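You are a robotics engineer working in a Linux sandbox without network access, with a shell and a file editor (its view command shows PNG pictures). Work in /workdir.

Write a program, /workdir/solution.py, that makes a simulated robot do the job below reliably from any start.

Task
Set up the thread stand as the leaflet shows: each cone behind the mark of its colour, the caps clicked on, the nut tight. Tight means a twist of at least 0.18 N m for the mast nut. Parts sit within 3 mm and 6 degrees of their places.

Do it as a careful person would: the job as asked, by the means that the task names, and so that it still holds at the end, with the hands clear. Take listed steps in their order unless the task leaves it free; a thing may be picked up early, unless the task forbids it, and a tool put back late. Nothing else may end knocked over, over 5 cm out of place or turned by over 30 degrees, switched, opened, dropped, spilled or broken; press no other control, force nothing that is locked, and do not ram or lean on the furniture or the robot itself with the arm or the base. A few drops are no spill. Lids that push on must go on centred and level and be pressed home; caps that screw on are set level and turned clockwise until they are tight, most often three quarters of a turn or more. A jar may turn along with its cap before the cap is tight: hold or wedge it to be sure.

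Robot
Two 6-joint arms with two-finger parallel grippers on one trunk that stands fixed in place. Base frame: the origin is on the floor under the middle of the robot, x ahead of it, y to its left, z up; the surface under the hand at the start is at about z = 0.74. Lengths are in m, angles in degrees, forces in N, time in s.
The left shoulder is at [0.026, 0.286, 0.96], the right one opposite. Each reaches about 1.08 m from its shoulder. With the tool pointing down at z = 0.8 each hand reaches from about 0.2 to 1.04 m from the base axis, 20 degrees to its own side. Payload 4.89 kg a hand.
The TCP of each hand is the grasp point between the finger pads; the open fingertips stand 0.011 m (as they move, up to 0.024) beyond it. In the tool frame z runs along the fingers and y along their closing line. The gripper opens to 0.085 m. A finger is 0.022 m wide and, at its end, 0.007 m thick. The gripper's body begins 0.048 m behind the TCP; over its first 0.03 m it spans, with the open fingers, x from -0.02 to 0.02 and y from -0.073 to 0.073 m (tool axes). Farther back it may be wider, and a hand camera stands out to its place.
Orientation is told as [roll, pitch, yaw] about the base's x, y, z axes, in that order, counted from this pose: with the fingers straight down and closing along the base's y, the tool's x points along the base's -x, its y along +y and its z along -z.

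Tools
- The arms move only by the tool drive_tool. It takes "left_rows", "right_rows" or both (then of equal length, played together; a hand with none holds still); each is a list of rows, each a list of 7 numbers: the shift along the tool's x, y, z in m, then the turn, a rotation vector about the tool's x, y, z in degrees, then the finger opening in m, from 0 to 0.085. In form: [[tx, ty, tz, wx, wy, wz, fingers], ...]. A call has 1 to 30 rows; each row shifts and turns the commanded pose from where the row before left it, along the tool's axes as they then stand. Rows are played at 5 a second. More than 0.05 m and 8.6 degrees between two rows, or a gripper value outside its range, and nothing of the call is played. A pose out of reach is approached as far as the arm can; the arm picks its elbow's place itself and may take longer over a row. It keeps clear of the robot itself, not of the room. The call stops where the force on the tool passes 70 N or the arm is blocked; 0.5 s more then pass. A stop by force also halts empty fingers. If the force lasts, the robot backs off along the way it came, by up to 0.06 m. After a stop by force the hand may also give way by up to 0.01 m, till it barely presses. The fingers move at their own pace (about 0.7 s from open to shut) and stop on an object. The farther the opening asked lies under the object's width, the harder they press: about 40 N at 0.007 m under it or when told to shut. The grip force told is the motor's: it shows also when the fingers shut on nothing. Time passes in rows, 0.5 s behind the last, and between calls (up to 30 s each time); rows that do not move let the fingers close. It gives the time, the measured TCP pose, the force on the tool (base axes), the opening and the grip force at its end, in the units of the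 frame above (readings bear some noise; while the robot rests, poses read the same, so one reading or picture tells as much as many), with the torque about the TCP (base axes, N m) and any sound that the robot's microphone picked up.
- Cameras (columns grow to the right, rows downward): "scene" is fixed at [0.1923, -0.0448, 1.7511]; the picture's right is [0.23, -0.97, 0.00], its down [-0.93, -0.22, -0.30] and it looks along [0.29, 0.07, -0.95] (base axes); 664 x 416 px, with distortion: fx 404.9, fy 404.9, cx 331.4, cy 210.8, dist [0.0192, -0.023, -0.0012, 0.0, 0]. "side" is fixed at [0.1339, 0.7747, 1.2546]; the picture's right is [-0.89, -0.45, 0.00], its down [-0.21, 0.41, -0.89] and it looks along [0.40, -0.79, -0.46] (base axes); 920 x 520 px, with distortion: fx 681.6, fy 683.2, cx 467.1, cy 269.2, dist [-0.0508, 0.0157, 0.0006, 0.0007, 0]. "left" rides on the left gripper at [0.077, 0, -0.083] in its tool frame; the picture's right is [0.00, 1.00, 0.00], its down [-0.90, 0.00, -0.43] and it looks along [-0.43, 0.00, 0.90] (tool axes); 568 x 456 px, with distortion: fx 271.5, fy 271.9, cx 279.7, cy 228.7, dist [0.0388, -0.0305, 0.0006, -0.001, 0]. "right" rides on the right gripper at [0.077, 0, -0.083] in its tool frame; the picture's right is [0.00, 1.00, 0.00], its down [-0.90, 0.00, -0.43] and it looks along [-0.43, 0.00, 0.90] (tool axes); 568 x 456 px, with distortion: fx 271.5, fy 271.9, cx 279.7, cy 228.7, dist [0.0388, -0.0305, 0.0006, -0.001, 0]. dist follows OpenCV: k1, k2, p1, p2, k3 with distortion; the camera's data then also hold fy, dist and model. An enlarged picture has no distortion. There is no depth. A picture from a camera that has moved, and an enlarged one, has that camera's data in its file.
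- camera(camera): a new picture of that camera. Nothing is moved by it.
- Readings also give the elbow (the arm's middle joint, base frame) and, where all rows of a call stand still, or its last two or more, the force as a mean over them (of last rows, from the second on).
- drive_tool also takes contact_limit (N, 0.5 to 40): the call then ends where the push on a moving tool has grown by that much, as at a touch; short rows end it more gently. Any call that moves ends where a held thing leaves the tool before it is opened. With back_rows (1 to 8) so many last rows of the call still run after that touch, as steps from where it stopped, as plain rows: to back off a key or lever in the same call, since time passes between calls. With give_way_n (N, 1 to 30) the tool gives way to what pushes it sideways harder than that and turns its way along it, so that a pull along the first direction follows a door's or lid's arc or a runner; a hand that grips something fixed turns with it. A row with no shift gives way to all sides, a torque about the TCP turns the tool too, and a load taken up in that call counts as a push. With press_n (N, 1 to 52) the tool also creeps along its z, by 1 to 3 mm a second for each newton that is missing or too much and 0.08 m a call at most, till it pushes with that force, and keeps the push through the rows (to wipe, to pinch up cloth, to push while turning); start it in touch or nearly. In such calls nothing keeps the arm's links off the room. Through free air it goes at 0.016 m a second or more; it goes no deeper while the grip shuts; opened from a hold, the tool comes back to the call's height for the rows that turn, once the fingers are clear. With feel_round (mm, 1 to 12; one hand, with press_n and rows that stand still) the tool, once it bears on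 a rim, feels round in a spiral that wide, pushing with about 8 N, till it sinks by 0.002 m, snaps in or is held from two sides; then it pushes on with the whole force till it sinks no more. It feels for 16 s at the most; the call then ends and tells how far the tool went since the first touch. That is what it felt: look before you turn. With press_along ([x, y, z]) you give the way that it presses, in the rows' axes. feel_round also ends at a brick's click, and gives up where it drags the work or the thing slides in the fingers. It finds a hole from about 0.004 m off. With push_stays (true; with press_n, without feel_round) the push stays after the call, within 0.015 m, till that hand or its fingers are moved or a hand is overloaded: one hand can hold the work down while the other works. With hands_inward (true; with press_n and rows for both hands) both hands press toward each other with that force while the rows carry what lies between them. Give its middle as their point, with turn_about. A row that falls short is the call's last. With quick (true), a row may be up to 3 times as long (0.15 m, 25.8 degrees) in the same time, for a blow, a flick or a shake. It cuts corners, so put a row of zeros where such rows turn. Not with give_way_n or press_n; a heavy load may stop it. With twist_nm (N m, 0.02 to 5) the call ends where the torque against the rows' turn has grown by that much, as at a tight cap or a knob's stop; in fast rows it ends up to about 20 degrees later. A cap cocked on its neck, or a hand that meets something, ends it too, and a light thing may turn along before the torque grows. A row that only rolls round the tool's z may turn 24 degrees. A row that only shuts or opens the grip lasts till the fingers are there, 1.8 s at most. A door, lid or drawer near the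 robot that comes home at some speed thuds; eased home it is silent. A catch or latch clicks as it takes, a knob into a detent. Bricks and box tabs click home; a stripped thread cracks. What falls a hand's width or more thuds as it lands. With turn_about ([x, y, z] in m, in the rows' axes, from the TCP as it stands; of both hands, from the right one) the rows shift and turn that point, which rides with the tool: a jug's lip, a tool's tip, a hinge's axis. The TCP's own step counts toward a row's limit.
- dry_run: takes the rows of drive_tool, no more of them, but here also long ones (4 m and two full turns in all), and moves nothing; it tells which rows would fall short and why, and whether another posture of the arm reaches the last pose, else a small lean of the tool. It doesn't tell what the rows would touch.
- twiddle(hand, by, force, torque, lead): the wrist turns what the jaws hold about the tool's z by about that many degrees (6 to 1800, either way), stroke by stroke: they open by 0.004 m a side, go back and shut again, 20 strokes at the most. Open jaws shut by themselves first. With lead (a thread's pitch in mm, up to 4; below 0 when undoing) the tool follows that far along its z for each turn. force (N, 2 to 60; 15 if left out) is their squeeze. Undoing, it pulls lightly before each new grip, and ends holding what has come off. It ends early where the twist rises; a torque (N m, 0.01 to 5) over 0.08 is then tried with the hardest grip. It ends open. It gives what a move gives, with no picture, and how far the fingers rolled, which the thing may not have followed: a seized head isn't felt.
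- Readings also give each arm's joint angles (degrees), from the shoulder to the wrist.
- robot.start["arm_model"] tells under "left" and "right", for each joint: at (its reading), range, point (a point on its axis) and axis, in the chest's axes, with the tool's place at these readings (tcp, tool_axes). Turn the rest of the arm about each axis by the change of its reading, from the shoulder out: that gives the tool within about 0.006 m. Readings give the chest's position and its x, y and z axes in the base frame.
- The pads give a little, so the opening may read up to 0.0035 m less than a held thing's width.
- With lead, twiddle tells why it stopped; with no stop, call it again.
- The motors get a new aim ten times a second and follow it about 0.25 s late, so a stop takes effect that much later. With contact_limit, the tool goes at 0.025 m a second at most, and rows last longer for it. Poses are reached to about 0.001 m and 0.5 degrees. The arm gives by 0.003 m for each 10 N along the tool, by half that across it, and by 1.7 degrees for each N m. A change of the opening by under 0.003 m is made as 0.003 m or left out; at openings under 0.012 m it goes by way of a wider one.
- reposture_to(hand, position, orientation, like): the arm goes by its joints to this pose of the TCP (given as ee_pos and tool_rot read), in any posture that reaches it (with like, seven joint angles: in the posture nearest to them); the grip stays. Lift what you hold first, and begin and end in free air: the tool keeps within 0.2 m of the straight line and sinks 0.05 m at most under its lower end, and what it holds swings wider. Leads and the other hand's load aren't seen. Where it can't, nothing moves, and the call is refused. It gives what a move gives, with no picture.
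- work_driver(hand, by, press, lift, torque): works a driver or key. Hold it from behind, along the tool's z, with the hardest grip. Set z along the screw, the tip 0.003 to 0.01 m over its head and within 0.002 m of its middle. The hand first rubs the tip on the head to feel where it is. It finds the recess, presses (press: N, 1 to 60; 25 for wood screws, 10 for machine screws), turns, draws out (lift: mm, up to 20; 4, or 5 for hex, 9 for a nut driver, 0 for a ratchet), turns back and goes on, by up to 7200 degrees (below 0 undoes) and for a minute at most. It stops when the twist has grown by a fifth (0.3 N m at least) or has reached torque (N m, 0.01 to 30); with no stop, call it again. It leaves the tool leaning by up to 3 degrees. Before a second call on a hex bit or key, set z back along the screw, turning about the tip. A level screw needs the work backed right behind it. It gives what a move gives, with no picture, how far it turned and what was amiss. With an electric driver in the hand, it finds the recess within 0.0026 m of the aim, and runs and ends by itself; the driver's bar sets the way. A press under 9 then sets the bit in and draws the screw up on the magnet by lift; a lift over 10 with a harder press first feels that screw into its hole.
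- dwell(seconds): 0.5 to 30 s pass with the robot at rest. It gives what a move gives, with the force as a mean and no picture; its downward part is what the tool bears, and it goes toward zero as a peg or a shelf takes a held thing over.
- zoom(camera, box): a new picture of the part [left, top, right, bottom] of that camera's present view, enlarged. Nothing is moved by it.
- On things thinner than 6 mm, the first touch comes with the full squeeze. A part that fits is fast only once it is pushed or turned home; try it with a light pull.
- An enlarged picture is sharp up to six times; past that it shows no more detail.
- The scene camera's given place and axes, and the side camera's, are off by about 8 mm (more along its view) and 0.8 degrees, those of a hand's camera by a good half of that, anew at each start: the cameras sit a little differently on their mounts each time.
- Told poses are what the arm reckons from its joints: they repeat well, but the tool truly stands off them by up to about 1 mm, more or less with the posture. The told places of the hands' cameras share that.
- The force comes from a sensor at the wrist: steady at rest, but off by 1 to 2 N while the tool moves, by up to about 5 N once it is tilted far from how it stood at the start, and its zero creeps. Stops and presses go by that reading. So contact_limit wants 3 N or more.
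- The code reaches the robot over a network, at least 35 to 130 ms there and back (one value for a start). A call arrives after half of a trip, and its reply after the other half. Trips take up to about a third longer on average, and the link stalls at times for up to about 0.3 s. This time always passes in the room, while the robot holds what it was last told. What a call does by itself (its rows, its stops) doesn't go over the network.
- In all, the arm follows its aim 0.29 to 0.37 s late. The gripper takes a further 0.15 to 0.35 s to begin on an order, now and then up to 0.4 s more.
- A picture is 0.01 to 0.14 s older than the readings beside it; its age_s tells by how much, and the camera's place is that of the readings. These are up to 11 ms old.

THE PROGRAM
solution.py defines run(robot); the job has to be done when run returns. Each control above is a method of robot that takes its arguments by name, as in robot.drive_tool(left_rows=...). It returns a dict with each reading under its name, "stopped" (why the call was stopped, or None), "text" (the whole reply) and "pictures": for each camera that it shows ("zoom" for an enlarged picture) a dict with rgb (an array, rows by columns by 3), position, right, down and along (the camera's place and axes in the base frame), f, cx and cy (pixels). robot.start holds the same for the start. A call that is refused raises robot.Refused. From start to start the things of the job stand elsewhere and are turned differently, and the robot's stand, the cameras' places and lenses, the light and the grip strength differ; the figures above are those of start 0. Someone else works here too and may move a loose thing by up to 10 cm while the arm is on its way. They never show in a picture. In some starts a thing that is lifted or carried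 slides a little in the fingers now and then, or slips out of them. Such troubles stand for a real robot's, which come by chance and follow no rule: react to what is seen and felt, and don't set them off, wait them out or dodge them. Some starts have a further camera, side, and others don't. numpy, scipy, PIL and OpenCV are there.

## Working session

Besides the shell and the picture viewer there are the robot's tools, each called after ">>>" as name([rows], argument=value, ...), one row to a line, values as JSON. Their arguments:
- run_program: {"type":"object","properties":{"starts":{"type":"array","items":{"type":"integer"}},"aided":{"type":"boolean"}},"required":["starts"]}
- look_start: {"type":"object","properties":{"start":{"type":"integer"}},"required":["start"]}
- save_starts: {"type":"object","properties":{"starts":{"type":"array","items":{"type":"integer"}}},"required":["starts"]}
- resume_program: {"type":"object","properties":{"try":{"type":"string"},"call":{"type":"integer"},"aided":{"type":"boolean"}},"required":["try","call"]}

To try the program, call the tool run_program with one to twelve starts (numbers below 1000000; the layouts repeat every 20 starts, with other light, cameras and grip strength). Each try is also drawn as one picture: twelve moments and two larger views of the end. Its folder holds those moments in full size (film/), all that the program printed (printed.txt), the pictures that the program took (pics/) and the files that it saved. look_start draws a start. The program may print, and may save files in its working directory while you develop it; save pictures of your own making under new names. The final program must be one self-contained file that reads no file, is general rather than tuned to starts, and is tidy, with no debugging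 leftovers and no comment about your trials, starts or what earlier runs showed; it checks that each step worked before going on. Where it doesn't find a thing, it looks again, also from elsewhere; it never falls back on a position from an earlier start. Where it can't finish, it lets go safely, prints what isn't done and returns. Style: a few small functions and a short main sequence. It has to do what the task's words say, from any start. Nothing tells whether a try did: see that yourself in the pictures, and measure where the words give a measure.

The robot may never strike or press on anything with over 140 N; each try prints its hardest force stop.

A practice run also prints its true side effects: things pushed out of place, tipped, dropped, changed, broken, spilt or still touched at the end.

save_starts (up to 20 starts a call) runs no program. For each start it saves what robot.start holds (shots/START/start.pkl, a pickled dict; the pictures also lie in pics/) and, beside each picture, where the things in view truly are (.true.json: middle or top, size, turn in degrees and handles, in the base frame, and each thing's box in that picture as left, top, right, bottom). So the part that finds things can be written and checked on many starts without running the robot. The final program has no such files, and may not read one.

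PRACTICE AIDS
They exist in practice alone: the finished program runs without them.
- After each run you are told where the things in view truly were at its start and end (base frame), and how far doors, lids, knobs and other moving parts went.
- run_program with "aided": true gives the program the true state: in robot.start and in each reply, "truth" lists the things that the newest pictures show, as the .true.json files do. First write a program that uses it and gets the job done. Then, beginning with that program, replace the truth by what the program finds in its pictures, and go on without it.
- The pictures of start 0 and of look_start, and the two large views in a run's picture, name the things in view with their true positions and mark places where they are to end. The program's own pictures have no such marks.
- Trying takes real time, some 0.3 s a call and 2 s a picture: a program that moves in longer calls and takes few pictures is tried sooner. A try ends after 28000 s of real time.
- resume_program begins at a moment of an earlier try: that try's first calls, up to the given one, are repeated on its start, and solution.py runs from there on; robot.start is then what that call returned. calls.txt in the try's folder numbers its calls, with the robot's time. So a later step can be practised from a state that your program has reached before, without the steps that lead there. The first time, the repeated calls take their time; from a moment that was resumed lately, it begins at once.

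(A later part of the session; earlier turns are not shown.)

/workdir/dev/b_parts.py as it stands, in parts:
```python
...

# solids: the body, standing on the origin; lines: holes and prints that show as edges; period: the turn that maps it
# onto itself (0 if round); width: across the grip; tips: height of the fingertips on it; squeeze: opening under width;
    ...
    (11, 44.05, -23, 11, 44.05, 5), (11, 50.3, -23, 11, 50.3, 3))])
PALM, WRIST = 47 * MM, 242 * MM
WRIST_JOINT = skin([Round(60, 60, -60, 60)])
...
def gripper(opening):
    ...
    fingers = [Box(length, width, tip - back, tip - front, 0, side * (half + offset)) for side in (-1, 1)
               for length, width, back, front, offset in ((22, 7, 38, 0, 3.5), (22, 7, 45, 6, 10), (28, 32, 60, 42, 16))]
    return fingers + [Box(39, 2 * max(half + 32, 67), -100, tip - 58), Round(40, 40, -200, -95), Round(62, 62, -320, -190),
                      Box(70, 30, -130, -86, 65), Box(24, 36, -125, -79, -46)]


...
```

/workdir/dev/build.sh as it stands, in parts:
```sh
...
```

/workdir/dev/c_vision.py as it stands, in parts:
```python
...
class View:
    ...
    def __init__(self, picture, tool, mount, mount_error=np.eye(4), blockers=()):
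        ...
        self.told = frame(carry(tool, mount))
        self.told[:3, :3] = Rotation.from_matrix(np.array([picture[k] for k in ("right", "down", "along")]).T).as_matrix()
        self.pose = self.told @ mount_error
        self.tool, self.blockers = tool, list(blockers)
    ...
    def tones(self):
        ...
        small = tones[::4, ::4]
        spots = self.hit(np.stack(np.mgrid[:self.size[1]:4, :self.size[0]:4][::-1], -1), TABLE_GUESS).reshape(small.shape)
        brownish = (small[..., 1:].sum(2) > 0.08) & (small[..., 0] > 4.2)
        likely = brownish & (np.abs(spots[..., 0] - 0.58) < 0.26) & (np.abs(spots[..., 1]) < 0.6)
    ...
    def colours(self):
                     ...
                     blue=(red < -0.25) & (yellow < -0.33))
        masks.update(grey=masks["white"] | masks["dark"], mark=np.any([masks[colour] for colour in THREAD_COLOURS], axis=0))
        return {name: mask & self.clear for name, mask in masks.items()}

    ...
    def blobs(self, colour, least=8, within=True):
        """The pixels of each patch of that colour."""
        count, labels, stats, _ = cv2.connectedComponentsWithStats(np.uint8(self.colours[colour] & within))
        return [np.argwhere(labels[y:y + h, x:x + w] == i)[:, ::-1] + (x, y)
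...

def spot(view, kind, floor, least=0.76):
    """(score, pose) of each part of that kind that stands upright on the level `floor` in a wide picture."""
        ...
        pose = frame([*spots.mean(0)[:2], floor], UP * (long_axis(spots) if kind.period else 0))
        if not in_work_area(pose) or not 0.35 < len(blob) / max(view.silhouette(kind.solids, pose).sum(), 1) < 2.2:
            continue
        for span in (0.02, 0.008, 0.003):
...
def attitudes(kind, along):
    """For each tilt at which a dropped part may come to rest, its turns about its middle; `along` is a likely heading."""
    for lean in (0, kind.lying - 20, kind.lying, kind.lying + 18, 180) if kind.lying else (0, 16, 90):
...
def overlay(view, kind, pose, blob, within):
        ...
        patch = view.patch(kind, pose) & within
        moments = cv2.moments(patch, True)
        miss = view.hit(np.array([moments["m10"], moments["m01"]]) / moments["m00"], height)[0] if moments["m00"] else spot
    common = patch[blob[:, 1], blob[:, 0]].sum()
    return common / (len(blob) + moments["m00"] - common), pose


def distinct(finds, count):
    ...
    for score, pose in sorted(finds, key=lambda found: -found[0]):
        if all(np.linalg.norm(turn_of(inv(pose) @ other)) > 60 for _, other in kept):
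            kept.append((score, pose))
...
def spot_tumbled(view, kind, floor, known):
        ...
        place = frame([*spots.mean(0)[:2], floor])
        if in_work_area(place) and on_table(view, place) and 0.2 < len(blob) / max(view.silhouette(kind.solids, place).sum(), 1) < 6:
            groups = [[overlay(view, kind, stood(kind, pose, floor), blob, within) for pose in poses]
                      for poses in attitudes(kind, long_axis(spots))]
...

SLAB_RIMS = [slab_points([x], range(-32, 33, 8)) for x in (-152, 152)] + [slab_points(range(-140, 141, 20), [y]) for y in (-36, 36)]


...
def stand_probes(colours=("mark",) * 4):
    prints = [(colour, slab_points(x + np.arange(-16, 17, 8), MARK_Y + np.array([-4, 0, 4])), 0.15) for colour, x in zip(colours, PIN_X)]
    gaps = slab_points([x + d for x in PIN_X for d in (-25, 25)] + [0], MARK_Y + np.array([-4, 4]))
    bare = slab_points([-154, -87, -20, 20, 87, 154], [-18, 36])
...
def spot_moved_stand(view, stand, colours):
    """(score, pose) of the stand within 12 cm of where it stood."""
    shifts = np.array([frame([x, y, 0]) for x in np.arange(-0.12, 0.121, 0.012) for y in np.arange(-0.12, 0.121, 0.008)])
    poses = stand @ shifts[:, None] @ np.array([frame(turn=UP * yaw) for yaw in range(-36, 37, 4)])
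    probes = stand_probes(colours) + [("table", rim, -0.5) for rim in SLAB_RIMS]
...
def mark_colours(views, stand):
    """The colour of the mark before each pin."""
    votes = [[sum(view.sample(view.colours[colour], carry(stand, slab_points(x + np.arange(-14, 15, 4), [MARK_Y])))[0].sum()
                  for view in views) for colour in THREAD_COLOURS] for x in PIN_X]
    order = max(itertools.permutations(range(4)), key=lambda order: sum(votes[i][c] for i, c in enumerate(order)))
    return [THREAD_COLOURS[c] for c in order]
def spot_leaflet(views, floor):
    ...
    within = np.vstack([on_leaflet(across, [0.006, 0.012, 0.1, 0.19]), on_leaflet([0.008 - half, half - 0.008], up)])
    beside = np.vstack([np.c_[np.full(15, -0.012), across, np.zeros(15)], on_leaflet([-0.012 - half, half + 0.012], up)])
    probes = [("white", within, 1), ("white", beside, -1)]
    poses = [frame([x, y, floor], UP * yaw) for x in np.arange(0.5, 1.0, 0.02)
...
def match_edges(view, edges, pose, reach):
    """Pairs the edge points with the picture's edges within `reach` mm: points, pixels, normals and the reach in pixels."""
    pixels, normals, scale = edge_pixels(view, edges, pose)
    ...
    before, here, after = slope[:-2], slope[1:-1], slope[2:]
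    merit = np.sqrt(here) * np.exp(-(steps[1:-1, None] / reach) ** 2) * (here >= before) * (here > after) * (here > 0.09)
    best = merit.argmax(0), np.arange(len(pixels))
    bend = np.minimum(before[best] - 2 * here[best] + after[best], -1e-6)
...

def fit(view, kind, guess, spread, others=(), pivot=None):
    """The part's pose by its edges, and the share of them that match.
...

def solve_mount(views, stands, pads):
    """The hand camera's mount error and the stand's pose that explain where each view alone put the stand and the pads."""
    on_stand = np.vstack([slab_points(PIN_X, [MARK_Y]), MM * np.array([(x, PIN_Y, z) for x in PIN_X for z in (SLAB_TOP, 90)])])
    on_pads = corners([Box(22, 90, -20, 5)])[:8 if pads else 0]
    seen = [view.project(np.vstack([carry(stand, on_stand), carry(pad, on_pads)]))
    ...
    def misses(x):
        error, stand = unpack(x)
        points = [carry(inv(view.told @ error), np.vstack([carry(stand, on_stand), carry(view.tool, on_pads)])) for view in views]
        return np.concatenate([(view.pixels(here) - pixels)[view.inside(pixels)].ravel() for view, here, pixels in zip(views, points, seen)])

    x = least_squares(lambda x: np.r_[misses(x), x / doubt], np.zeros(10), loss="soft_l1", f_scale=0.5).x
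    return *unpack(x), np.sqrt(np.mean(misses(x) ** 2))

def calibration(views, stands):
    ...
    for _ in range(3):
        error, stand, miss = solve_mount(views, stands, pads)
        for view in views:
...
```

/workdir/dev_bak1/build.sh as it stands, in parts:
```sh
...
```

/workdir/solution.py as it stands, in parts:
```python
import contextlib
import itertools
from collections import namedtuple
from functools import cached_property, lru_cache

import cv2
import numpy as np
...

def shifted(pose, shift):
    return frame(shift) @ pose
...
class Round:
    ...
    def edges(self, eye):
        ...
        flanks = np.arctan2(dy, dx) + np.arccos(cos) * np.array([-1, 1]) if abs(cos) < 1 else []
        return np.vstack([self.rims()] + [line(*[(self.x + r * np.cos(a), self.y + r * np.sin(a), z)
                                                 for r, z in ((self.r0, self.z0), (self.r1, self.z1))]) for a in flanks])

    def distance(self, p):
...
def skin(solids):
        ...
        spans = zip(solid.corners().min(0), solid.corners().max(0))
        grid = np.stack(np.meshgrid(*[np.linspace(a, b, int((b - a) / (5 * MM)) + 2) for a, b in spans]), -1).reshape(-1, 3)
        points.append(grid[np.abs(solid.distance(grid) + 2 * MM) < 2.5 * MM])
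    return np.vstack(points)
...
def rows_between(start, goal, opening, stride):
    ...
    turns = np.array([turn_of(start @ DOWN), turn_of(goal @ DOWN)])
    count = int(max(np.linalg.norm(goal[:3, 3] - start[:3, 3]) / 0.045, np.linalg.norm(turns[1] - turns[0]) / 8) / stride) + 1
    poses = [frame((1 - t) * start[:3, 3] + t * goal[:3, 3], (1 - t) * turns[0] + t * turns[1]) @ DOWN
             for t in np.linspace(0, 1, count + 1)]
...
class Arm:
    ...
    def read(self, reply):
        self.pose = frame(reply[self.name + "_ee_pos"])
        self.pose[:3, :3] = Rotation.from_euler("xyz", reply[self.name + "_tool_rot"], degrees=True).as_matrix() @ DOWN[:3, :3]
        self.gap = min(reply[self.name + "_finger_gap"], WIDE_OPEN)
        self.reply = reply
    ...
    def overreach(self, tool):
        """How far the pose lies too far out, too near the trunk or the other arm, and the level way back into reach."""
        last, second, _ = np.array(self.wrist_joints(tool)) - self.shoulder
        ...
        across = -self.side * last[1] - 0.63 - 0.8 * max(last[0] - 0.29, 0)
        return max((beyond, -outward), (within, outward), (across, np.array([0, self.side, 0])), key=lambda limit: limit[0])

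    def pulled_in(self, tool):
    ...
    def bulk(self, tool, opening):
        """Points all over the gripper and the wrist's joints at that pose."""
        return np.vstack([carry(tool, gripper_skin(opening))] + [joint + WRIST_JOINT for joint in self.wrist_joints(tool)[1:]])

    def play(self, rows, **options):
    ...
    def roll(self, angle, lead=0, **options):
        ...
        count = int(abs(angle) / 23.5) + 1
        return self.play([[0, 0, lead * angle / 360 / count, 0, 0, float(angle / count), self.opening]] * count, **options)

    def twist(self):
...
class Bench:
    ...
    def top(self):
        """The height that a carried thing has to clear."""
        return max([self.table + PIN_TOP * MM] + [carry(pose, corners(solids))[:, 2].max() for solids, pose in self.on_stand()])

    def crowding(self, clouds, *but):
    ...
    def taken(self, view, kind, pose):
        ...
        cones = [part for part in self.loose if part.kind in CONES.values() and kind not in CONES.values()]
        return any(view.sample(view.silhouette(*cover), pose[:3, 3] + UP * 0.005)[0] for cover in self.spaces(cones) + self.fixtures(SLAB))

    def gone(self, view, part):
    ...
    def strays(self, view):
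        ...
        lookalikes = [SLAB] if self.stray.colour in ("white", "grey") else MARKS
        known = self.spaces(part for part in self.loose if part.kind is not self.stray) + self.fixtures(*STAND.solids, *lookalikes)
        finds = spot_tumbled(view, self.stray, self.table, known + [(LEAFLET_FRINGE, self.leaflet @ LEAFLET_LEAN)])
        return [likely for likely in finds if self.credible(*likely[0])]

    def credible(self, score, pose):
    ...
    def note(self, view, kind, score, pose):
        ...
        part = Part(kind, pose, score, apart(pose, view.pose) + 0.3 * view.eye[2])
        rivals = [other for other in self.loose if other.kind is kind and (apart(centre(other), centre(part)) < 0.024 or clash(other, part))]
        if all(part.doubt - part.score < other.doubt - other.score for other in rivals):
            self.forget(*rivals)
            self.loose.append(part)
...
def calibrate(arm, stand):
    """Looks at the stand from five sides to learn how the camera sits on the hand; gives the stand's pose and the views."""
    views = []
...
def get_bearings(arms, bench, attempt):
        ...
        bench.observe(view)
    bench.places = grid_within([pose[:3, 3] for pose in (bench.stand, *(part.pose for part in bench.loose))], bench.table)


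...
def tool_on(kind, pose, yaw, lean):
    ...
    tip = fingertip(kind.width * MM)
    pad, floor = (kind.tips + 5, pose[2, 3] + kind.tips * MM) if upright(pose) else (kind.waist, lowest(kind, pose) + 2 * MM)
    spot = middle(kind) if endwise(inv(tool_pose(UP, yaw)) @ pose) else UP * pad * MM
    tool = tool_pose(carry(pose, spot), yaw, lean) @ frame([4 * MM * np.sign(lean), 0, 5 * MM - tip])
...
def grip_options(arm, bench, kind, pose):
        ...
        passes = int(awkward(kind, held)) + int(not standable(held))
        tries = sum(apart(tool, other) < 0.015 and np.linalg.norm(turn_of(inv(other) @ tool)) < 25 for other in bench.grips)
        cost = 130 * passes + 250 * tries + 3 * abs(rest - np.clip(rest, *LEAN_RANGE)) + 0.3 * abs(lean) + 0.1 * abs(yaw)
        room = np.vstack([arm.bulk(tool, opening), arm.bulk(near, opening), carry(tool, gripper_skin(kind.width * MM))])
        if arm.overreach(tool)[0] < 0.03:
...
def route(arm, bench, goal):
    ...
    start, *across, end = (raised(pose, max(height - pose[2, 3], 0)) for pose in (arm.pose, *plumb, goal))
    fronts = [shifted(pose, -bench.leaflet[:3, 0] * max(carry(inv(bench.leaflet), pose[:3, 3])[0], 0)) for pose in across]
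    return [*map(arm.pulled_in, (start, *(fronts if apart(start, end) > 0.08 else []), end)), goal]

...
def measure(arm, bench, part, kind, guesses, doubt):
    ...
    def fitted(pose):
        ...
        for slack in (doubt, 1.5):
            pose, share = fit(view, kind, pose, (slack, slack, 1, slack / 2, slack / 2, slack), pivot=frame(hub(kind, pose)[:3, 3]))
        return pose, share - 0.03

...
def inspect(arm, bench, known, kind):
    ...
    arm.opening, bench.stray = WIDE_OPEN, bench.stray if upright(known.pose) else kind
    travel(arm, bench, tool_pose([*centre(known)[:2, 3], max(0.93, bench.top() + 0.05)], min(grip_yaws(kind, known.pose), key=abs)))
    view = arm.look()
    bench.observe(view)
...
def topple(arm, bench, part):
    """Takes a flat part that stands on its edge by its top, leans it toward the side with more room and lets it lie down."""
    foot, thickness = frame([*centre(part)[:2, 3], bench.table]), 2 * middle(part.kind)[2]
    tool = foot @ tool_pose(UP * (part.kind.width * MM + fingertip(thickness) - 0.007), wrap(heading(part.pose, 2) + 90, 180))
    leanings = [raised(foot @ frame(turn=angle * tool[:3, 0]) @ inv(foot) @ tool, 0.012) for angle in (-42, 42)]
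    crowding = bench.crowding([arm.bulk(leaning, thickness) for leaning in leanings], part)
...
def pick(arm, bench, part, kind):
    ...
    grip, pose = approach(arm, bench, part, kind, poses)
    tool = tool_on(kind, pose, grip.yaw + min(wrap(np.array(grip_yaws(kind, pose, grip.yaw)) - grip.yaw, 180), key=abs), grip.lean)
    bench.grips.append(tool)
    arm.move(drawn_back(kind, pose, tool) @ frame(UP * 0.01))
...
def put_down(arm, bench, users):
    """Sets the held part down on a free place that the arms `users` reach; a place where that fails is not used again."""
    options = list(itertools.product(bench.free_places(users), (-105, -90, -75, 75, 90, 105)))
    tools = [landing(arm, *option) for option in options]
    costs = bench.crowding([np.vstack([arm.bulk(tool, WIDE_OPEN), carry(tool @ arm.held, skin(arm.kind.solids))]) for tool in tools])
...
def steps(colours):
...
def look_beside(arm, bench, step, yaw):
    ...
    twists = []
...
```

```bash
cd /workdir; cat > tmp/p3.py <<'EOF'
exec(open('/workdir/tmp/ed.py').read())
# ---- a
sub('a','import contextlib\n','''"""Sets up the thread stand: cushions, holders, cones and caps on the pins, then mast foot, rod, guide bar and nut.

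The hand cameras survey the table and are calibrated on the stand. Each part is found by its colour, measured by its
edges, gripped, measured again in the fingers, led onto its mate by touch and then looked at in its place. After a
setback the table is searched again, and a part that has tumbled is stood up before it is fitted.
"""
import contextlib
''')
sub('a','''        return np.vstack([self.rims()] + [line(*[(self.x + r * np.cos(a), self.y + r * np.sin(a), z)
                                                 for r, z in ((self.r0, self.z0), (self.r1, self.z1))]) for a in flanks])
''','''        ends = (self.r0, self.z0), (self.r1, self.z1)
        sides = [line(*[(self.x + r * np.cos(a), self.y + r * np.sin(a), z) for r, z in ends]) for a in flanks]
        return np.vstack([self.rims()] + sides)
''')
sub('a','''        grid = np.stack(np.meshgrid(*[np.linspace(a, b, int((b - a) / (5 * MM)) + 2) for a, b in spans]), -1).reshape(-1, 3)
''','''        axes = [np.linspace(a, b, int((b - a) / (5 * MM)) + 2) for a, b in spans]
        grid = np.stack(np.meshgrid(*axes), -1).reshape(-1, 3)
''')
# ---- b
s=open('/workdir/dev/b_parts.py').read()
i=s.index('# solids: the body'); j=s.index('PALM, WRIST')
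s=s[:i]+'''class Kind(NamedTuple):
    name: str
    colour: str
    solids: list  # the body, standing on the origin
    lines: list  # holes and prints that show as edges
    period: float = 0  # the turn that maps it onto itself; 0 if it is round
    width: float = 0  # across the grip
    tips: float = 0  # height of the fingertips on it
    squeeze: float = 0  # how far the opening lies under the width
    lying: float = 0  # its tilt when it lies on its side; 0 if it is flat and both its faces are alike
    waist: float = 0  # height of the grip on it when it has tumbled
    blank: list = ()  # those of its solids that lack its colour


TABLE_GUESS = 0.74
SLAB_TOP, SOCKET_TOP, PIN_TOP = 14, 35, 122
PIN_X, PIN_Y, MARK_Y = (-122, -52, 52, 122), 8, -32
THREAD_COLOURS = ("yellow", "green", "red", "blue")

SLAB = Box(320, 88, 0, SLAB_TOP)
PINS = [Round(3, 3, SLAB_TOP, PIN_TOP - 0.9, x, PIN_Y) for x in PIN_X]
PIN_TOPS = [ring(2.1, PIN_TOP, x, PIN_Y) for x in PIN_X]
MARKS = [Box(39.4, 14.5, SLAB_TOP, SLAB_TOP, x, MARK_Y) for x in PIN_X]
TUBE_ENDS = [Round(26.5, 26.5, 0, 5), Round(15.1, 15.1, 78.5, 85)]
ROD_SHANK, SHANK_END = [Box(13.8, 9.8, 0, 89)], [Box(13.6, 9.6, 0, 0)] * 4

STAND = Kind("stand", "white", PINS + [Box(23.8, 19.9, SLAB_TOP, SOCKET_TOP, 0, PIN_Y)],
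             MARKS + PIN_TOPS + [Box(14.7, 10.7, SOCKET_TOP, SOCKET_TOP, 0, PIN_Y)], period=360)
CUSHION = Kind("cushion", "dark", [Round(27, 27, 0, 8.4), Round(27, 26.4, 8.4, 9)], [ring(4.6, 9), ring(3.5, 7.9)],
               width=54, tips=2, squeeze=10, waist=6)
HOLDER = Kind("holder", "white", [Round(17.4, 15.2, 0, 22.5), Round(13, 13, 22.5, 35.2), Round(13, 12.3, 35.2, 36)],
              [ring(4.3, 36), ring(3.3, 35), ring(4.3, 0)], width=26, tips=24, squeeze=9, lying=95.6, waist=15)
CONES = {colour: Kind(colour + " cone", colour, TUBE_ENDS + [Round(26.4, 18.5, 5, 78.5)], [ring(10.5, 85)],
                      width=42.5, tips=53, squeeze=7.5, lying=96.2, waist=48, blank=TUBE_ENDS)
         for colour in THREAD_COLOURS}
CAP = Kind("cap", "dark",
           [Round(17, 17, 0, 2), Round(17, 16.4, 2, 2.6), Round(9, 9, 2.6, 17.1), Round(9, 8.2, 17.1, 17.9)],
           [ring(9, 14.4), ring(3.5, 0)], width=18, tips=4.5, squeeze=18, lying=118, waist=1.3)
FOOT = Kind("mast foot", "teal", [Box(13.8, 9.8, 0, 75), Box(21.8, 17.8, 75, 101.8)],
            SHANK_END + [Box(14.8, 10.8, 101.5, 101.5)], period=180, width=18, tips=82, squeeze=18, lying=87, waist=48)
ROD = Kind("mast rod", "grey",
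           ROD_SHANK + [Box(21.8, 17.8, 89, 93.8), Box(13.8, 9.8, 93.8, 102.8), Round(2.9, 2.9, 102.8, 115.2)],
           SHANK_END + [ring(2.1, 116)],
           period=180, width=18, tips=80, squeeze=18, lying=87.5, waist=48, blank=ROD_SHANK)
BAR = Kind("guide bar", "orange", [Box(267.6, 19.8, 0, 10)],
           [Box(14.9, 10.9, 10, 10)] + [Box(8.1, 8.1, 10, 10, x) for x in PIN_X],
           period=180, width=20, tips=1.5, squeeze=20, waist=6)
NUT = Kind("nut", "red",
           [Round(8.4, 9, 0, 0.6), Round(9, 9, 0.6, 4), Round(12.5, 13.1, 4, 4.6), Round(13.1, 13.1, 4.6, 14.5)],
           [ring(12.6, 15), ring(4.2, 15), ring(3.3, 14.1), ring(4.1, 0), ring(3.2, 0.9)],
           width=26, tips=4.5, squeeze=7, lying=90, waist=9)

# What the parts go onto or into, each with its top at the origin.
PIN_END = Kind("pin", "", [Round(3, 3, SLAB_TOP - PIN_TOP, -0.9)], [ring(2.1, 0)])
SOCKET = Kind("socket", "", [Box(23.8, 19.9, -21, 0)], [Box(14.7, 10.7, 0, 0)], period=180)
FOOT_HEAD = Kind("foot's head", "", [Box(21.8, 17.8, -27, -0.2)], [Box(14.8, 10.8, -0.5, -0.5)], period=180)
SPIGOT = Kind("spigot", "", [Box(21.8, 17.8, -14, -9.2), Box(13.8, 9.8, -9.2, -0.2), Round(2.9, 2.9, -0.2, 12.2)],
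              [ring(2.1, 13)], period=180)
STUD = Kind("stud", "", [Round(2.9, 2.9, -13, -0.8), Box(267.6, 19.8, -22, -12)],
            [ring(2.1, 0), Box(14.9, 10.9, -12, -12)], period=180)

RACK = Kind("rack", "wood", [Box(110, 56, 0, 24)], [], period=180)
RACK_FLOOR, RACK_HOLE = 4, 30
LEAFLET = [Box(60, 420, 0, 297, 30), Box(60, 420, 30, 230, 90), Box(55, 420, 60, 160, 147)]
LEAFLET_LEAN, LEAFLET_FRINGE = frame(turn=(0, 30, 0)), [Box(24, 460, -5, 315)]

PAD_EDGES = np.array([((-11, 42.7, -22), (-11, 42.7, 4)), ((-8, 43.15, 11), (8, 43.15, 11)),
                      ((11, 44, 6.8), (11, 48.5, 6.8)), ((11, 44.5, -27.1), (11, 49, -27.1)),
                      ((11, 44.05, -23), (11, 44.05, 5)), ((11, 50.3, -23), (11, 50.3, 3))])
OPEN_PADS = Kind("pads", "dark", [], [Stroke(*edge * (1, side, 1)) for side in (-1, 1) for edge in PAD_EDGES])
FINGER_LINKS = (22, 7, 38, 0, 3.5), (22, 7, 45, 6, 10), (28, 32, 60, 42, 16)
HAND_BODY = [Round(40, 40, -200, -95), Round(62, 62, -320, -190), Box(70, 30, -130, -86, 65),
             Box(24, 36, -125, -79, -46)]
'''+s[j:]
open('/workdir/dev/b_parts.py','w').write(s)
sub('b','''               for length, width, back, front, offset in ((22, 7, 38, 0, 3.5), (22, 7, 45, 6, 10), (28, 32, 60, 42, 16))]
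    return fingers + [Box(39, 2 * max(half + 32, 67), -100, tip - 58), Round(40, 40, -200, -95), Round(62, 62, -320, -190),
                      Box(70, 30, -130, -86, 65), Box(24, 36, -125, -79, -46)]
''','''               for length, width, back, front, offset in FINGER_LINKS]
    return fingers + [Box(39, 2 * max(half + 32, 67), -100, tip - 58)] + HAND_BODY
''')
sub('a','from functools import cached_property, lru_cache\n','from functools import cached_property, lru_cache\nfrom typing import NamedTuple\n')
# ---- c
sub('c','''        self.told[:3, :3] = Rotation.from_matrix(np.array([picture[k] for k in ("right", "down", "along")]).T).as_matrix()
''','''        axes = np.array([picture["right"], picture["down"], picture["along"]]).T
        self.told[:3, :3] = Rotation.from_matrix(axes).as_matrix()
''')
sub('c','''        spots = self.hit(np.stack(np.mgrid[:self.size[1]:4, :self.size[0]:4][::-1], -1), TABLE_GUESS).reshape(small.shape)
''','''        pixels = np.stack(np.mgrid[:self.size[1]:4, :self.size[0]:4][::-1], -1)
        spots = self.hit(pixels, TABLE_GUESS).reshape(small.shape)
''')
sub('c','''        masks.update(grey=masks["white"] | masks["dark"], mark=np.any([masks[colour] for colour in THREAD_COLOURS], axis=0))
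''','''        masks["grey"] = masks["white"] | masks["dark"]
        masks["mark"] = np.any([masks[colour] for colour in THREAD_COLOURS], axis=0)
''')
sub('c','count, labels, stats, _ =','_, labels, stats, _ =')
sub('c','''"""For each tilt at which a dropped part may come to rest, its turns about its middle; `along` is a likely heading."""''','''"""For each tilt at which a dropped part may rest, its turns about its middle; `along` is a likely heading."""''')
sub('c','''        moments = cv2.moments(patch, True)
        miss = view.hit(np.array([moments["m10"], moments["m01"]]) / moments["m00"], height)[0] if moments["m00"] else spot
    common = patch[blob[:, 1], blob[:, 0]].sum()
    return common / (len(blob) + moments["m00"] - common), pose
''','''        area, *sums = map(cv2.moments(patch, True).get, ("m00", "m10", "m01"))
        miss = view.hit(np.array(sums) / area, height)[0] if area else spot
    common = patch[blob[:, 1], blob[:, 0]].sum()
    return common / (len(blob) + area - common), pose
''')
sub('c','''        if in_work_area(place) and on_table(view, place) and 0.2 < len(blob) / max(view.silhouette(kind.solids, place).sum(), 1) < 6:
''','''        if in_work_area(place) and on_table(view, place) and 0.2 < size_ratio(view, kind, place, blob) < 6:
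''')
sub('c','''        if not in_work_area(pose) or not 0.35 < len(blob) / max(view.silhouette(kind.solids, pose).sum(), 1) < 2.2:
''','''        if not in_work_area(pose) or not 0.35 < size_ratio(view, kind, pose, blob) < 2.2:
''')
sub('c','''def spot(view, kind, floor, least=0.76):''','''def size_ratio(view, kind, pose, blob):
    return len(blob) / max(view.silhouette(kind.solids, pose).sum(), 1)


def spot(view, kind, floor, least=0.76):''')
sub('c','''SLAB_RIMS = [slab_points([x], range(-32, 33, 8)) for x in (-152, 152)] + [slab_points(range(-140, 141, 20), [y]) for y in (-36, 36)]
''','''SLAB_RIMS = ([slab_points([x], range(-32, 33, 8)) for x in (-152, 152)] +
             [slab_points(range(-140, 141, 20), [y]) for y in (-36, 36)])
''')
sub('c','''MARK_Y + np.array([-4, 0, 4])), 0.15) for colour, x in zip(colours, PIN_X)]''','''MARK_Y + np.array([-4, 0, 4])), 0.15)
              for colour, x in zip(colours, PIN_X)]''')
sub('c','''    shifts = np.array([frame([x, y, 0]) for x in np.arange(-0.12, 0.121, 0.012) for y in np.arange(-0.12, 0.121, 0.008)])
''','''    shifts = np.array([frame([x * MM, y * MM, 0]) for x in range(-120, 121, 12) for y in range(-120, 121, 8)])
''')
sub('c','''    votes = [[sum(view.sample(view.colours[colour], carry(stand, slab_points(x + np.arange(-14, 15, 4), [MARK_Y])))[0].sum()
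                  for view in views) for colour in THREAD_COLOURS] for x in PIN_X]
''','''    marks = [carry(stand, slab_points(x + np.arange(-14, 15, 4), [MARK_Y])) for x in PIN_X]
    votes = [[sum(view.sample(view.colours[colour], mark)[0].sum() for view in views) for colour in THREAD_COLOURS]
             for mark in marks]
''')
sub('c','''    beside = np.vstack([np.c_[np.full(15, -0.012), across, np.zeros(15)], on_leaflet([-0.012 - half, half + 0.012], up)])
''','''    beside = np.vstack([[(-0.012, y, 0) for y in across], on_leaflet([-0.012 - half, half + 0.012], up)])
''')
sub('c','''"""Pairs the edge points with the picture's edges within `reach` mm: points, pixels, normals and the reach in pixels."""''','''"""Pairs edge points with the picture's edges within `reach` mm: points, pixels, normals and reach in pixels."""''')
sub('c','''    merit = np.sqrt(here) * np.exp(-(steps[1:-1, None] / reach) ** 2) * (here >= before) * (here > after) * (here > 0.09)
''','''    peaks = (here >= before) & (here > after) & (here > 0.09)
    merit = np.sqrt(here) * np.exp(-(steps[1:-1, None] / reach) ** 2) * peaks
''')
s=open('/workdir/dev/c_vision.py').read()
i=s.index('def fit(view'); j=s.index('def solve_mount')
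s=s[:i]+'''def slopes(measure, change):
    return np.stack([(measure(change + step) - measure(change)) / 0.01 for step in np.eye(6) * 0.01], -1)


def rough_change(view, edges, pose_at, change, scatter, blur):
    """Of the change of pose and others scattered round it, the one that lays the edges on the most contrast."""
    pixels, normals, scale = edge_pixels(view, edges, pose_at(change))
    trials = np.vstack([np.zeros(6), scatter])
    moves = np.moveaxis(slopes(lambda at: view.project(carry(pose_at(at), edges[:, :3])), change) @ trials.T, -1, 0)
    merit = np.sqrt(contrast(view, pixels + moves, normals, max(blur * scale, 1))).mean(1)
    return change + trials[np.argmax(merit * (1 - 0.004 * ((change + trials) ** 2).sum(1)))]


def fine_change(view, matches, pose_at, change):
    """The change of pose that best draws matched edges together, and by how much of the reach each still misses."""
    points, pixels, normals, reach = matches

    def misses(at):
        return ((view.project(carry(pose_at(at), points)) - pixels) * normals).sum(1) / reach

    slope = slopes(misses, change)
    for _ in range(4):
        miss = misses(change)
        weighted = slope.T * (600 / len(miss) / (1 + (3 * miss) ** 2) ** 2)
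        change = change - np.linalg.solve(weighted @ slope + np.eye(6), weighted @ miss + change)
    return change, misses(change)


def fit(view, kind, guess, spread, others=(), pivot=None):
    """The part's pose by its edges, and the share of them that match.

    `spread` is the doubt in the guess (mm, degrees) along and about the axes of the frame `pivot`, or else its own."""
    pivot = guess if pivot is None else pivot
    on_pivot = inv(pivot) @ guess

    def pose_at(change):
        return pivot @ frame(change[:3] * spread[:3] * MM, change[3:] * spread[3:]) @ on_pivot

    change, draw = np.zeros(6), np.random.default_rng(0)
    for width, blur in ((1.2, 0.7), (0.4, 0.4)):
        edges = visible_edges(view, kind, pose_at(change), others)
        if len(edges) < 16:
            return guess, 0
        change = rough_change(view, edges, pose_at, change, draw.normal(0, width, (900, 6)), blur)
    edges = visible_edges(view, kind, pose_at(change), others)
    for reach in (1.6, 1.2, 0.8, 0.5, 0.4):
        matches = match_edges(view, edges, pose_at(change), reach) if len(edges) else [[]]
        if len(matches[0]) < 12:
            return guess, 0
        change, misses = fine_change(view, matches, pose_at, change)
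    pose = pose_at(change)
    matched = weights(view, kind, pose, *matches[1:3])[np.abs(misses) < 0.7]
    return pose, matched.sum() / weights(view, kind, pose, *edge_pixels(view, edges, pose)[:2]).sum()


'''+s[j:]
open('/workdir/dev/c_vision.py','w').write(s)
sub('c','''"""The hand camera's mount error and the stand's pose that explain where each view alone put the stand and the pads."""''','''"""The camera's mount error and the stand's pose that explain where each view alone put the stand and the pads."""''')
sub('c','''    on_stand = np.vstack([slab_points(PIN_X, [MARK_Y]), MM * np.array([(x, PIN_Y, z) for x in PIN_X for z in (SLAB_TOP, 90)])])
''','''    on_pins = MM * np.array([(x, PIN_Y, z) for x in PIN_X for z in (SLAB_TOP, 90)])
    on_stand = np.vstack([slab_points(PIN_X, [MARK_Y]), on_pins])
''')
sub('c','''        points = [carry(inv(view.told @ error), np.vstack([carry(stand, on_stand), carry(view.tool, on_pads)])) for view in views]
        return np.concatenate([(view.pixels(here) - pixels)[view.inside(pixels)].ravel() for view, here, pixels in zip(views, points, seen)])
''','''        points = [carry(inv(view.told @ error), np.vstack([carry(stand, on_stand), carry(view.tool, on_pads)]))
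                  for view in views]
        return np.concatenate([(view.pixels(here) - pixels)[view.inside(pixels)].ravel()
                               for view, here, pixels in zip(views, points, seen)])
''')
sub('c','error, stand, miss = solve_mount','error, stand, _ = solve_mount')
# ---- d
sub('d','''    count = int(max(np.linalg.norm(goal[:3, 3] - start[:3, 3]) / 0.045, np.linalg.norm(turns[1] - turns[0]) / 8) / stride) + 1
''','''    way, angle = np.linalg.norm(goal[:3, 3] - start[:3, 3]), np.linalg.norm(turns[1] - turns[0])
    count = int(max(way / 0.045, angle / 8) / stride) + 1
''')
sub('d','''        self.pose = frame(reply[self.name + "_ee_pos"])
        self.pose[:3, :3] = Rotation.from_euler("xyz", reply[self.name + "_tool_rot"], degrees=True).as_matrix() @ DOWN[:3, :3]
''','''        turn = Rotation.from_euler("xyz", reply[self.name + "_tool_rot"], degrees=True).as_rotvec(degrees=True)
        self.pose = frame(reply[self.name + "_ee_pos"], turn) @ DOWN
''')
sub('d','''        return max((beyond, -outward), (within, outward), (across, np.array([0, self.side, 0])), key=lambda limit: limit[0])
''','''        limits = (beyond, -outward), (within, outward), (across, np.array([0, self.side, 0]))
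        return max(limits, key=lambda limit: limit[0])
''')
sub('d','''        return np.vstack([carry(tool, gripper_skin(opening))] + [joint + WRIST_JOINT for joint in self.wrist_joints(tool)[1:]])
''','''        joints = [joint + WRIST_JOINT for joint in self.wrist_joints(tool)[1:]]
        return np.vstack([carry(tool, gripper_skin(opening))] + joints)
''')
sub('d','''        return self.play([[0, 0, lead * angle / 360 / count, 0, 0, float(angle / count), self.opening]] * count, **options)
''','''        row = [0, 0, lead * angle / 360 / count, 0, 0, float(angle / count), self.opening]
        return self.play([row] * count, **options)
''')
sub('d','''"""How far the pose lies too far out, too near the trunk or the other arm, and the level way back into reach."""''','''"""How far the pose lies too far out or too near the trunk or the other arm, and the level way back."""''')
# ---- e
sub('e','''        return max([self.table + PIN_TOP * MM] + [carry(pose, corners(solids))[:, 2].max() for solids, pose in self.on_stand()])
''','''        tops = [carry(pose, corners(solids))[:, 2].max() for solids, pose in self.on_stand()]
        return max([self.table + PIN_TOP * MM] + tops)
''')
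sub('e','''        return any(view.sample(view.silhouette(*cover), pose[:3, 3] + UP * 0.005)[0] for cover in self.spaces(cones) + self.fixtures(SLAB))
''','''        covers = self.spaces(cones) + self.fixtures(SLAB)
        return any(view.sample(view.silhouette(*cover), pose[:3, 3] + UP * 0.005)[0] for cover in covers)
''')
sub('e','''        known = self.spaces(part for part in self.loose if part.kind is not self.stray) + self.fixtures(*STAND.solids, *lookalikes)
        finds = spot_tumbled(view, self.stray, self.table, known + [(LEAFLET_FRINGE, self.leaflet @ LEAFLET_LEAN)])
        return [likely for likely in finds if self.credible(*likely[0])]
''','''        known = self.spaces(part for part in self.loose if part.kind is not self.stray)
        known += self.fixtures(*STAND.solids, *lookalikes) + [(LEAFLET_FRINGE, self.leaflet @ LEAFLET_LEAN)]
        return [likely for likely in spot_tumbled(view, self.stray, self.table, known) if self.credible(*likely[0])]
''')
sub('e','''        rivals = [other for other in self.loose if other.kind is kind and (apart(centre(other), centre(part)) < 0.024 or clash(other, part))]
''','''        rivals = [other for other in self.loose
                  if other.kind is kind and (apart(centre(other), centre(part)) < 0.024 or clash(other, part))]
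''')
sub('e','''"""Looks at the stand from five sides to learn how the camera sits on the hand; gives the stand's pose and the views."""''','''"""Learns how the camera sits on the hand from five views of the stand; gives the stand's pose and the views."""''')
sub('e','''    bench.places = grid_within([pose[:3, 3] for pose in (bench.stand, *(part.pose for part in bench.loose))], bench.table)
''','''    bench.places = grid_within([bench.stand[:3, 3]] + [part.pose[:3, 3] for part in bench.loose], bench.table)
''')
# ---- f
sub('f','''    pad, floor = (kind.tips + 5, pose[2, 3] + kind.tips * MM) if upright(pose) else (kind.waist, lowest(kind, pose) + 2 * MM)
''','''    pad = kind.tips + 5 if upright(pose) else kind.waist
    floor = pose[2, 3] + kind.tips * MM if upright(pose) else lowest(kind, pose) + 2 * MM
''')
sub('f','''        tries = sum(apart(tool, other) < 0.015 and np.linalg.norm(turn_of(inv(other) @ tool)) < 25 for other in bench.grips)
        cost = 130 * passes + 250 * tries + 3 * abs(rest - np.clip(rest, *LEAN_RANGE)) + 0.3 * abs(lean) + 0.1 * abs(yaw)
''','''        tries = sum(apart(tool, other) < 0.015 and angle_between(other, tool) < 25 for other in bench.grips)
        shortfall = abs(rest - np.clip(rest, *LEAN_RANGE))
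        cost = 130 * passes + 250 * tries + 3 * shortfall + 0.3 * abs(lean) + 0.1 * abs(yaw)
''')
sub('a','''def shifted(pose, shift):''','''def angle_between(a, b):
    return np.linalg.norm(turn_of(inv(a) @ b))


def shifted(pose, shift):''')
sub('c','all(np.linalg.norm(turn_of(inv(pose) @ other)) > 60 for','all(angle_between(pose, other) > 60 for')
sub('f','''    fronts = [shifted(pose, -bench.leaflet[:3, 0] * max(carry(inv(bench.leaflet), pose[:3, 3])[0], 0)) for pose in across]
''','''    fronts = [shifted(pose, -bench.leaflet[:3, 0] * max((inv(bench.leaflet) @ pose)[0, 3], 0)) for pose in across]
''')
sub('f','''            pose, share = fit(view, kind, pose, (slack, slack, 1, slack / 2, slack / 2, slack), pivot=frame(hub(kind, pose)[:3, 3]))
''','''            spread = slack, slack, 1, slack / 2, slack / 2, slack
            pose, share = fit(view, kind, pose, spread, pivot=frame(hub(kind, pose)[:3, 3]))
''')
sub('f','''    travel(arm, bench, tool_pose([*centre(known)[:2, 3], max(0.93, bench.top() + 0.05)], min(grip_yaws(kind, known.pose), key=abs)))
''','''    above = [*centre(known)[:2, 3], max(0.93, bench.top() + 0.05)]
    travel(arm, bench, tool_pose(above, min(grip_yaws(kind, known.pose), key=abs)))
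''')
sub('f','''"""Takes a flat part that stands on its edge by its top, leans it toward the side with more room and lets it lie down."""''','''"""Takes a flat part that stands on its edge, leans it toward the side with more room and lets it lie down."""''')
sub('f','''    tool = foot @ tool_pose(UP * (part.kind.width * MM + fingertip(thickness) - 0.007), wrap(heading(part.pose, 2) + 90, 180))
''','''    height = part.kind.width * MM + fingertip(thickness) - 0.007
    tool = foot @ tool_pose(UP * height, wrap(heading(part.pose, 2) + 90, 180))
''')
sub('f','''    tool = tool_on(kind, pose, grip.yaw + min(wrap(np.array(grip_yaws(kind, pose, grip.yaw)) - grip.yaw, 180), key=abs), grip.lean)
''','''    swing = min(wrap(np.array(grip_yaws(kind, pose, grip.yaw)) - grip.yaw, 180), key=abs)
    tool = tool_on(kind, pose, grip.yaw + swing, grip.lean)
''')
sub('f','''"""Sets the held part down on a free place that the arms `users` reach; a place where that fails is not used again."""''','''"""Sets the held part down on a free place that the arms `users` reach; a place where that fails is given up."""''')
sub('f','''    costs = bench.crowding([np.vstack([arm.bulk(tool, WIDE_OPEN), carry(tool @ arm.held, skin(arm.kind.solids))]) for tool in tools])
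''','''    load = carry(arm.held, skin(arm.kind.solids))
    costs = bench.crowding([np.vstack([arm.bulk(tool, WIDE_OPEN), carry(tool, load)]) for tool in tools])
''')
sub('f','''(ROD, 0, 94, FOOT_HEAD, 116), (BAR''','''(ROD, 0, 94, FOOT_HEAD, 116),
            (BAR''')
sub('f','''"""Turns the gripped nut in small steps and tells whether the twist rose for good; `slack` is the reading without load."""''','''"""Turns the gripped nut in small steps and tells whether the twist rose for good over the idle reading `slack`."""''')
sub('f','''        pose, share = fit(view, step.kind, seat, (1.5, 1.5, 2, 1, 1, 1.5 if step.kind.period else 0.01), bench.on_stand())
        if share > 0.5 and np.linalg.norm(pose[:3, 3] - seat[:3, 3]) < 0.0035 and np.linalg.norm(turn_of(inv(seat) @ pose)) < 6:
''','''        pose, share = fit(view, step.kind, seat, spread, bench.on_stand())
        if share > 0.5 and np.linalg.norm(pose[:3, 3] - seat[:3, 3]) < 0.0035 and angle_between(seat, pose) < 6:
''')
sub('f','''    seat = bench.stand @ step.seat
    for swing in (0, 40, -80):''','''    seat, spread = bench.stand @ step.seat, (1.5, 1.5, 2, 1, 1, 1.5 if step.kind.period else 0.01)
    for swing in (0, 40, -80):''')
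sub('f','''        to_part, to_seat = (arm.overreach(tool)[0] for tool in (tool_pose(centre(part)[:3, 3] + UP * 0.1), over_seat(bench, step)))
''','''        to_part = arm.overreach(tool_pose(centre(part)[:3, 3] + UP * 0.1))[0]
        to_seat = arm.overreach(over_seat(bench, step))[0]
''')
sub('f','except (Setback, arms[0].robot.Refused) as setback:','except (Setback, arms[0].robot.Refused, ValueError, cv2.error) as setback:')
EOF
python3 tmp/p3.py && dev/build.sh final && awk 'length>120{print FNR": "$0}' solution.py; sed -n '/^def put_down/,/^def settled/p' solution.py
```

```text
1738 solution.py
def put_down(arm, bench, users):
    """Sets the held part down on a free place that the arms `users` reach; a place where that fails is given up."""
    options = list(itertools.product(bench.free_places(users), (-105, -90, -75, 75, 90, 105)))
    tools = [landing(arm, *option) for option in options]
    load = carry(arm.held, skin(arm.kind.solids))
    costs = bench.crowding([np.vstack([arm.bulk(tool, WIDE_OPEN), carry(tool, load)]) for tool in tools])
    strain = np.array([max(arm.overreach(raised(tool, rise))[0] for rise in (0, 0.2)) for tool in tools])
    for i in np.argsort(costs + 2 * np.arange(len(costs)) + 10000 * np.maximum(strain + 0.06, 0)):
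        if arm.reaches(*route(arm, bench, raised(tools[i], 0.05)), tools[i]):
            break
    else:
        raise Setback(f"there is no place for the {arm.kind.name}")
    all_places, bench.places = bench.places, bench.places[np.linalg.norm(bench.places - options[i][0], axis=1) > 0.05]
    bench.fitter, bench.misses = None, 0
    arm.rise(arm.pose[2, 3] + 0.03)
    arm.move(*route(arm, bench, raised(tools[i], 0.05)))
    sight_held(arm)
    tool = landing(arm, *options[i])
    arm.move(raised(tool, 0.025))
    arm.feel_to(raised(tool, -0.007), 4)
    if arm.pose[2, 3] > tool[2, 3] + 0.006:
        raise Setback(f"something lies under the {arm.kind.name}")
    bench.places = all_places
    bench.loose.append(Part(arm.kind, settled(arm.kind, arm.pose @ arm.held, bench.table), 1.5, 1.5))
    let_go(arm, bench)


def settled(kind, pose, floor):
```

```bash
cd /workdir; cat > tmp/p4.py <<'EOF'
exec(open('/workdir/tmp/ed.py').read())
s=open('/workdir/dev/f_job.py').read()
i=s.index('def put_down'); j=s.index('def settled')
s=s[:i]+'''def choose_place(arm, bench, users):
    """The roomiest (place, yaw) for the held part that the arms `users` reach."""
    options = list(itertools.product(bench.free_places(users), (-105, -90, -75, 75, 90, 105)))
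    tools = [landing(arm, *option) for option in options]
    load = carry(arm.held, skin(arm.kind.solids))
    costs = bench.crowding([np.vstack([arm.bulk(tool, WIDE_OPEN), carry(tool, load)]) for tool in tools])
    strain = np.array([max(arm.overreach(raised(tool, rise))[0] for rise in (0, 0.2)) for tool in tools])
    for i in np.argsort(costs + 2 * np.arange(len(costs)) + 10000 * np.maximum(strain + 0.06, 0)):
        if arm.reaches(*route(arm, bench, raised(tools[i], 0.05)), tools[i]):
            return options[i]
    raise Setback(f"there is no place for the {arm.kind.name}")


def put_down(arm, bench, users):
    """Sets the held part down for the arms `users` to take again; a place where that fails is given up."""
    place, yaw = choose_place(arm, bench, users)
    all_places, bench.places = bench.places, bench.places[np.linalg.norm(bench.places - place, axis=1) > 0.05]
    bench.fitter, bench.misses = None, 0
    arm.rise(arm.pose[2, 3] + 0.03)
    arm.move(*route(arm, bench, raised(landing(arm, place, yaw), 0.05)))
    sight_held(arm)
    tool = landing(arm, place, yaw)
    arm.move(raised(tool, 0.025))
    arm.feel_to(raised(tool, -0.007), 4)
    if arm.pose[2, 3] > tool[2, 3] + 0.006:
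        raise Setback(f"something lies under the {arm.kind.name}")
    bench.places = all_places
    bench.loose.append(Part(arm.kind, settled(arm.kind, arm.pose @ arm.held, bench.table), 1.5, 1.5))
    let_go(arm, bench)


'''+s[j:]
open('/workdir/dev/f_job.py','w').write(s)
EOF
python3 tmp/p4.py; dev/build.sh final; cat > tmp/reg.py <<'EOF'
import sys,glob,json,pickle,re
exec(open(sys.argv[1]).read())
from PIL import Image
np.set_printoptions(precision=5,suppress=True,linewidth=200)
ALL={k.name:k for k in [*LOOSE_KINDS,FOOT,ROD,STAND]}
src=open('/workdir/dev/off2.py').read().split('\n',1)[1]; exec(src)
exec('def picmap'+open('/workdir/tmp/rod1.py').read().split('def picmap')[1].split('def rodviews')[0])
for k in [*ALL.values(),OPEN_PADS,PIN_END,SOCKET,FOOT_HEAD,SPIGOT,STUD]:
    e=np.vstack([s.edges(np.array([.1,.2,.3])) for s in k.solids+k.lines]); print(k.name,k[4:10],len(k.blank),e.shape,np.round(np.abs(e).sum(),6), skin(k.solids).sum().round(6) if k.solids else '')
print(gripper_skin(0.03).sum().round(6))
d='/workdir/runs/032_start77'; ns,fs=picmap(d); b,errs,_=bench_of(d+'/state00.pkl')
vs=[loadpic(d,*f.split('/')[-1][:-4].split('_')[:2]) for f in fs[:10]]
st=max((spot_stand(v,TABLE_GUESS) for v in vs[:5]),key=lambda f:f[0]); print(st)
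print(calibration(vs[5:],[spot_stand(v,TABLE_GUESS,st[1])[1] for v in vs[5:]]))
print(mark_colours(vs[5:],st[1]),spot_leaflet(vs[:5],.74)); print(spot_moved_stand(vs[3],st[1],b.colours))
b.loose=[]; b.stray=HOLDER
for v in vs[:5]: b.observe(v)
for p in b.loose: print(p.kind.name,p.pose[:3,3],round(p.score,5))
class R: start=pickle.load(open('/workdir/shots/17/start.pkl','rb'))
a=Arm(R,'left',1); print(a.pose)
for p in b.loose[:6]:
    g=list(grip_options(a,b,p.kind,p.pose)); print(len(g),round(sum(x.cost+x.room.sum() for x in g),4), np.sum(route(a,b,p.pose@DOWN)).round(6), np.sum(a.rows(p.pose@DOWN)).round(5))
EOF
(python3 tmp/reg.py tmp/before_tidy.py > tmp/r1.txt & python3 tmp/reg.py solution.py > tmp/r2.txt; wait); wc -l tmp/r1.txt; diff tmp/r1.txt tmp/r2.txt && echo same
```

```text
1742 solution.py
68 tmp/r1.txt
same
```

```bash
cd /workdir; KEEP=0 dev/build.sh 99
```

```text
1875 solution.py
```

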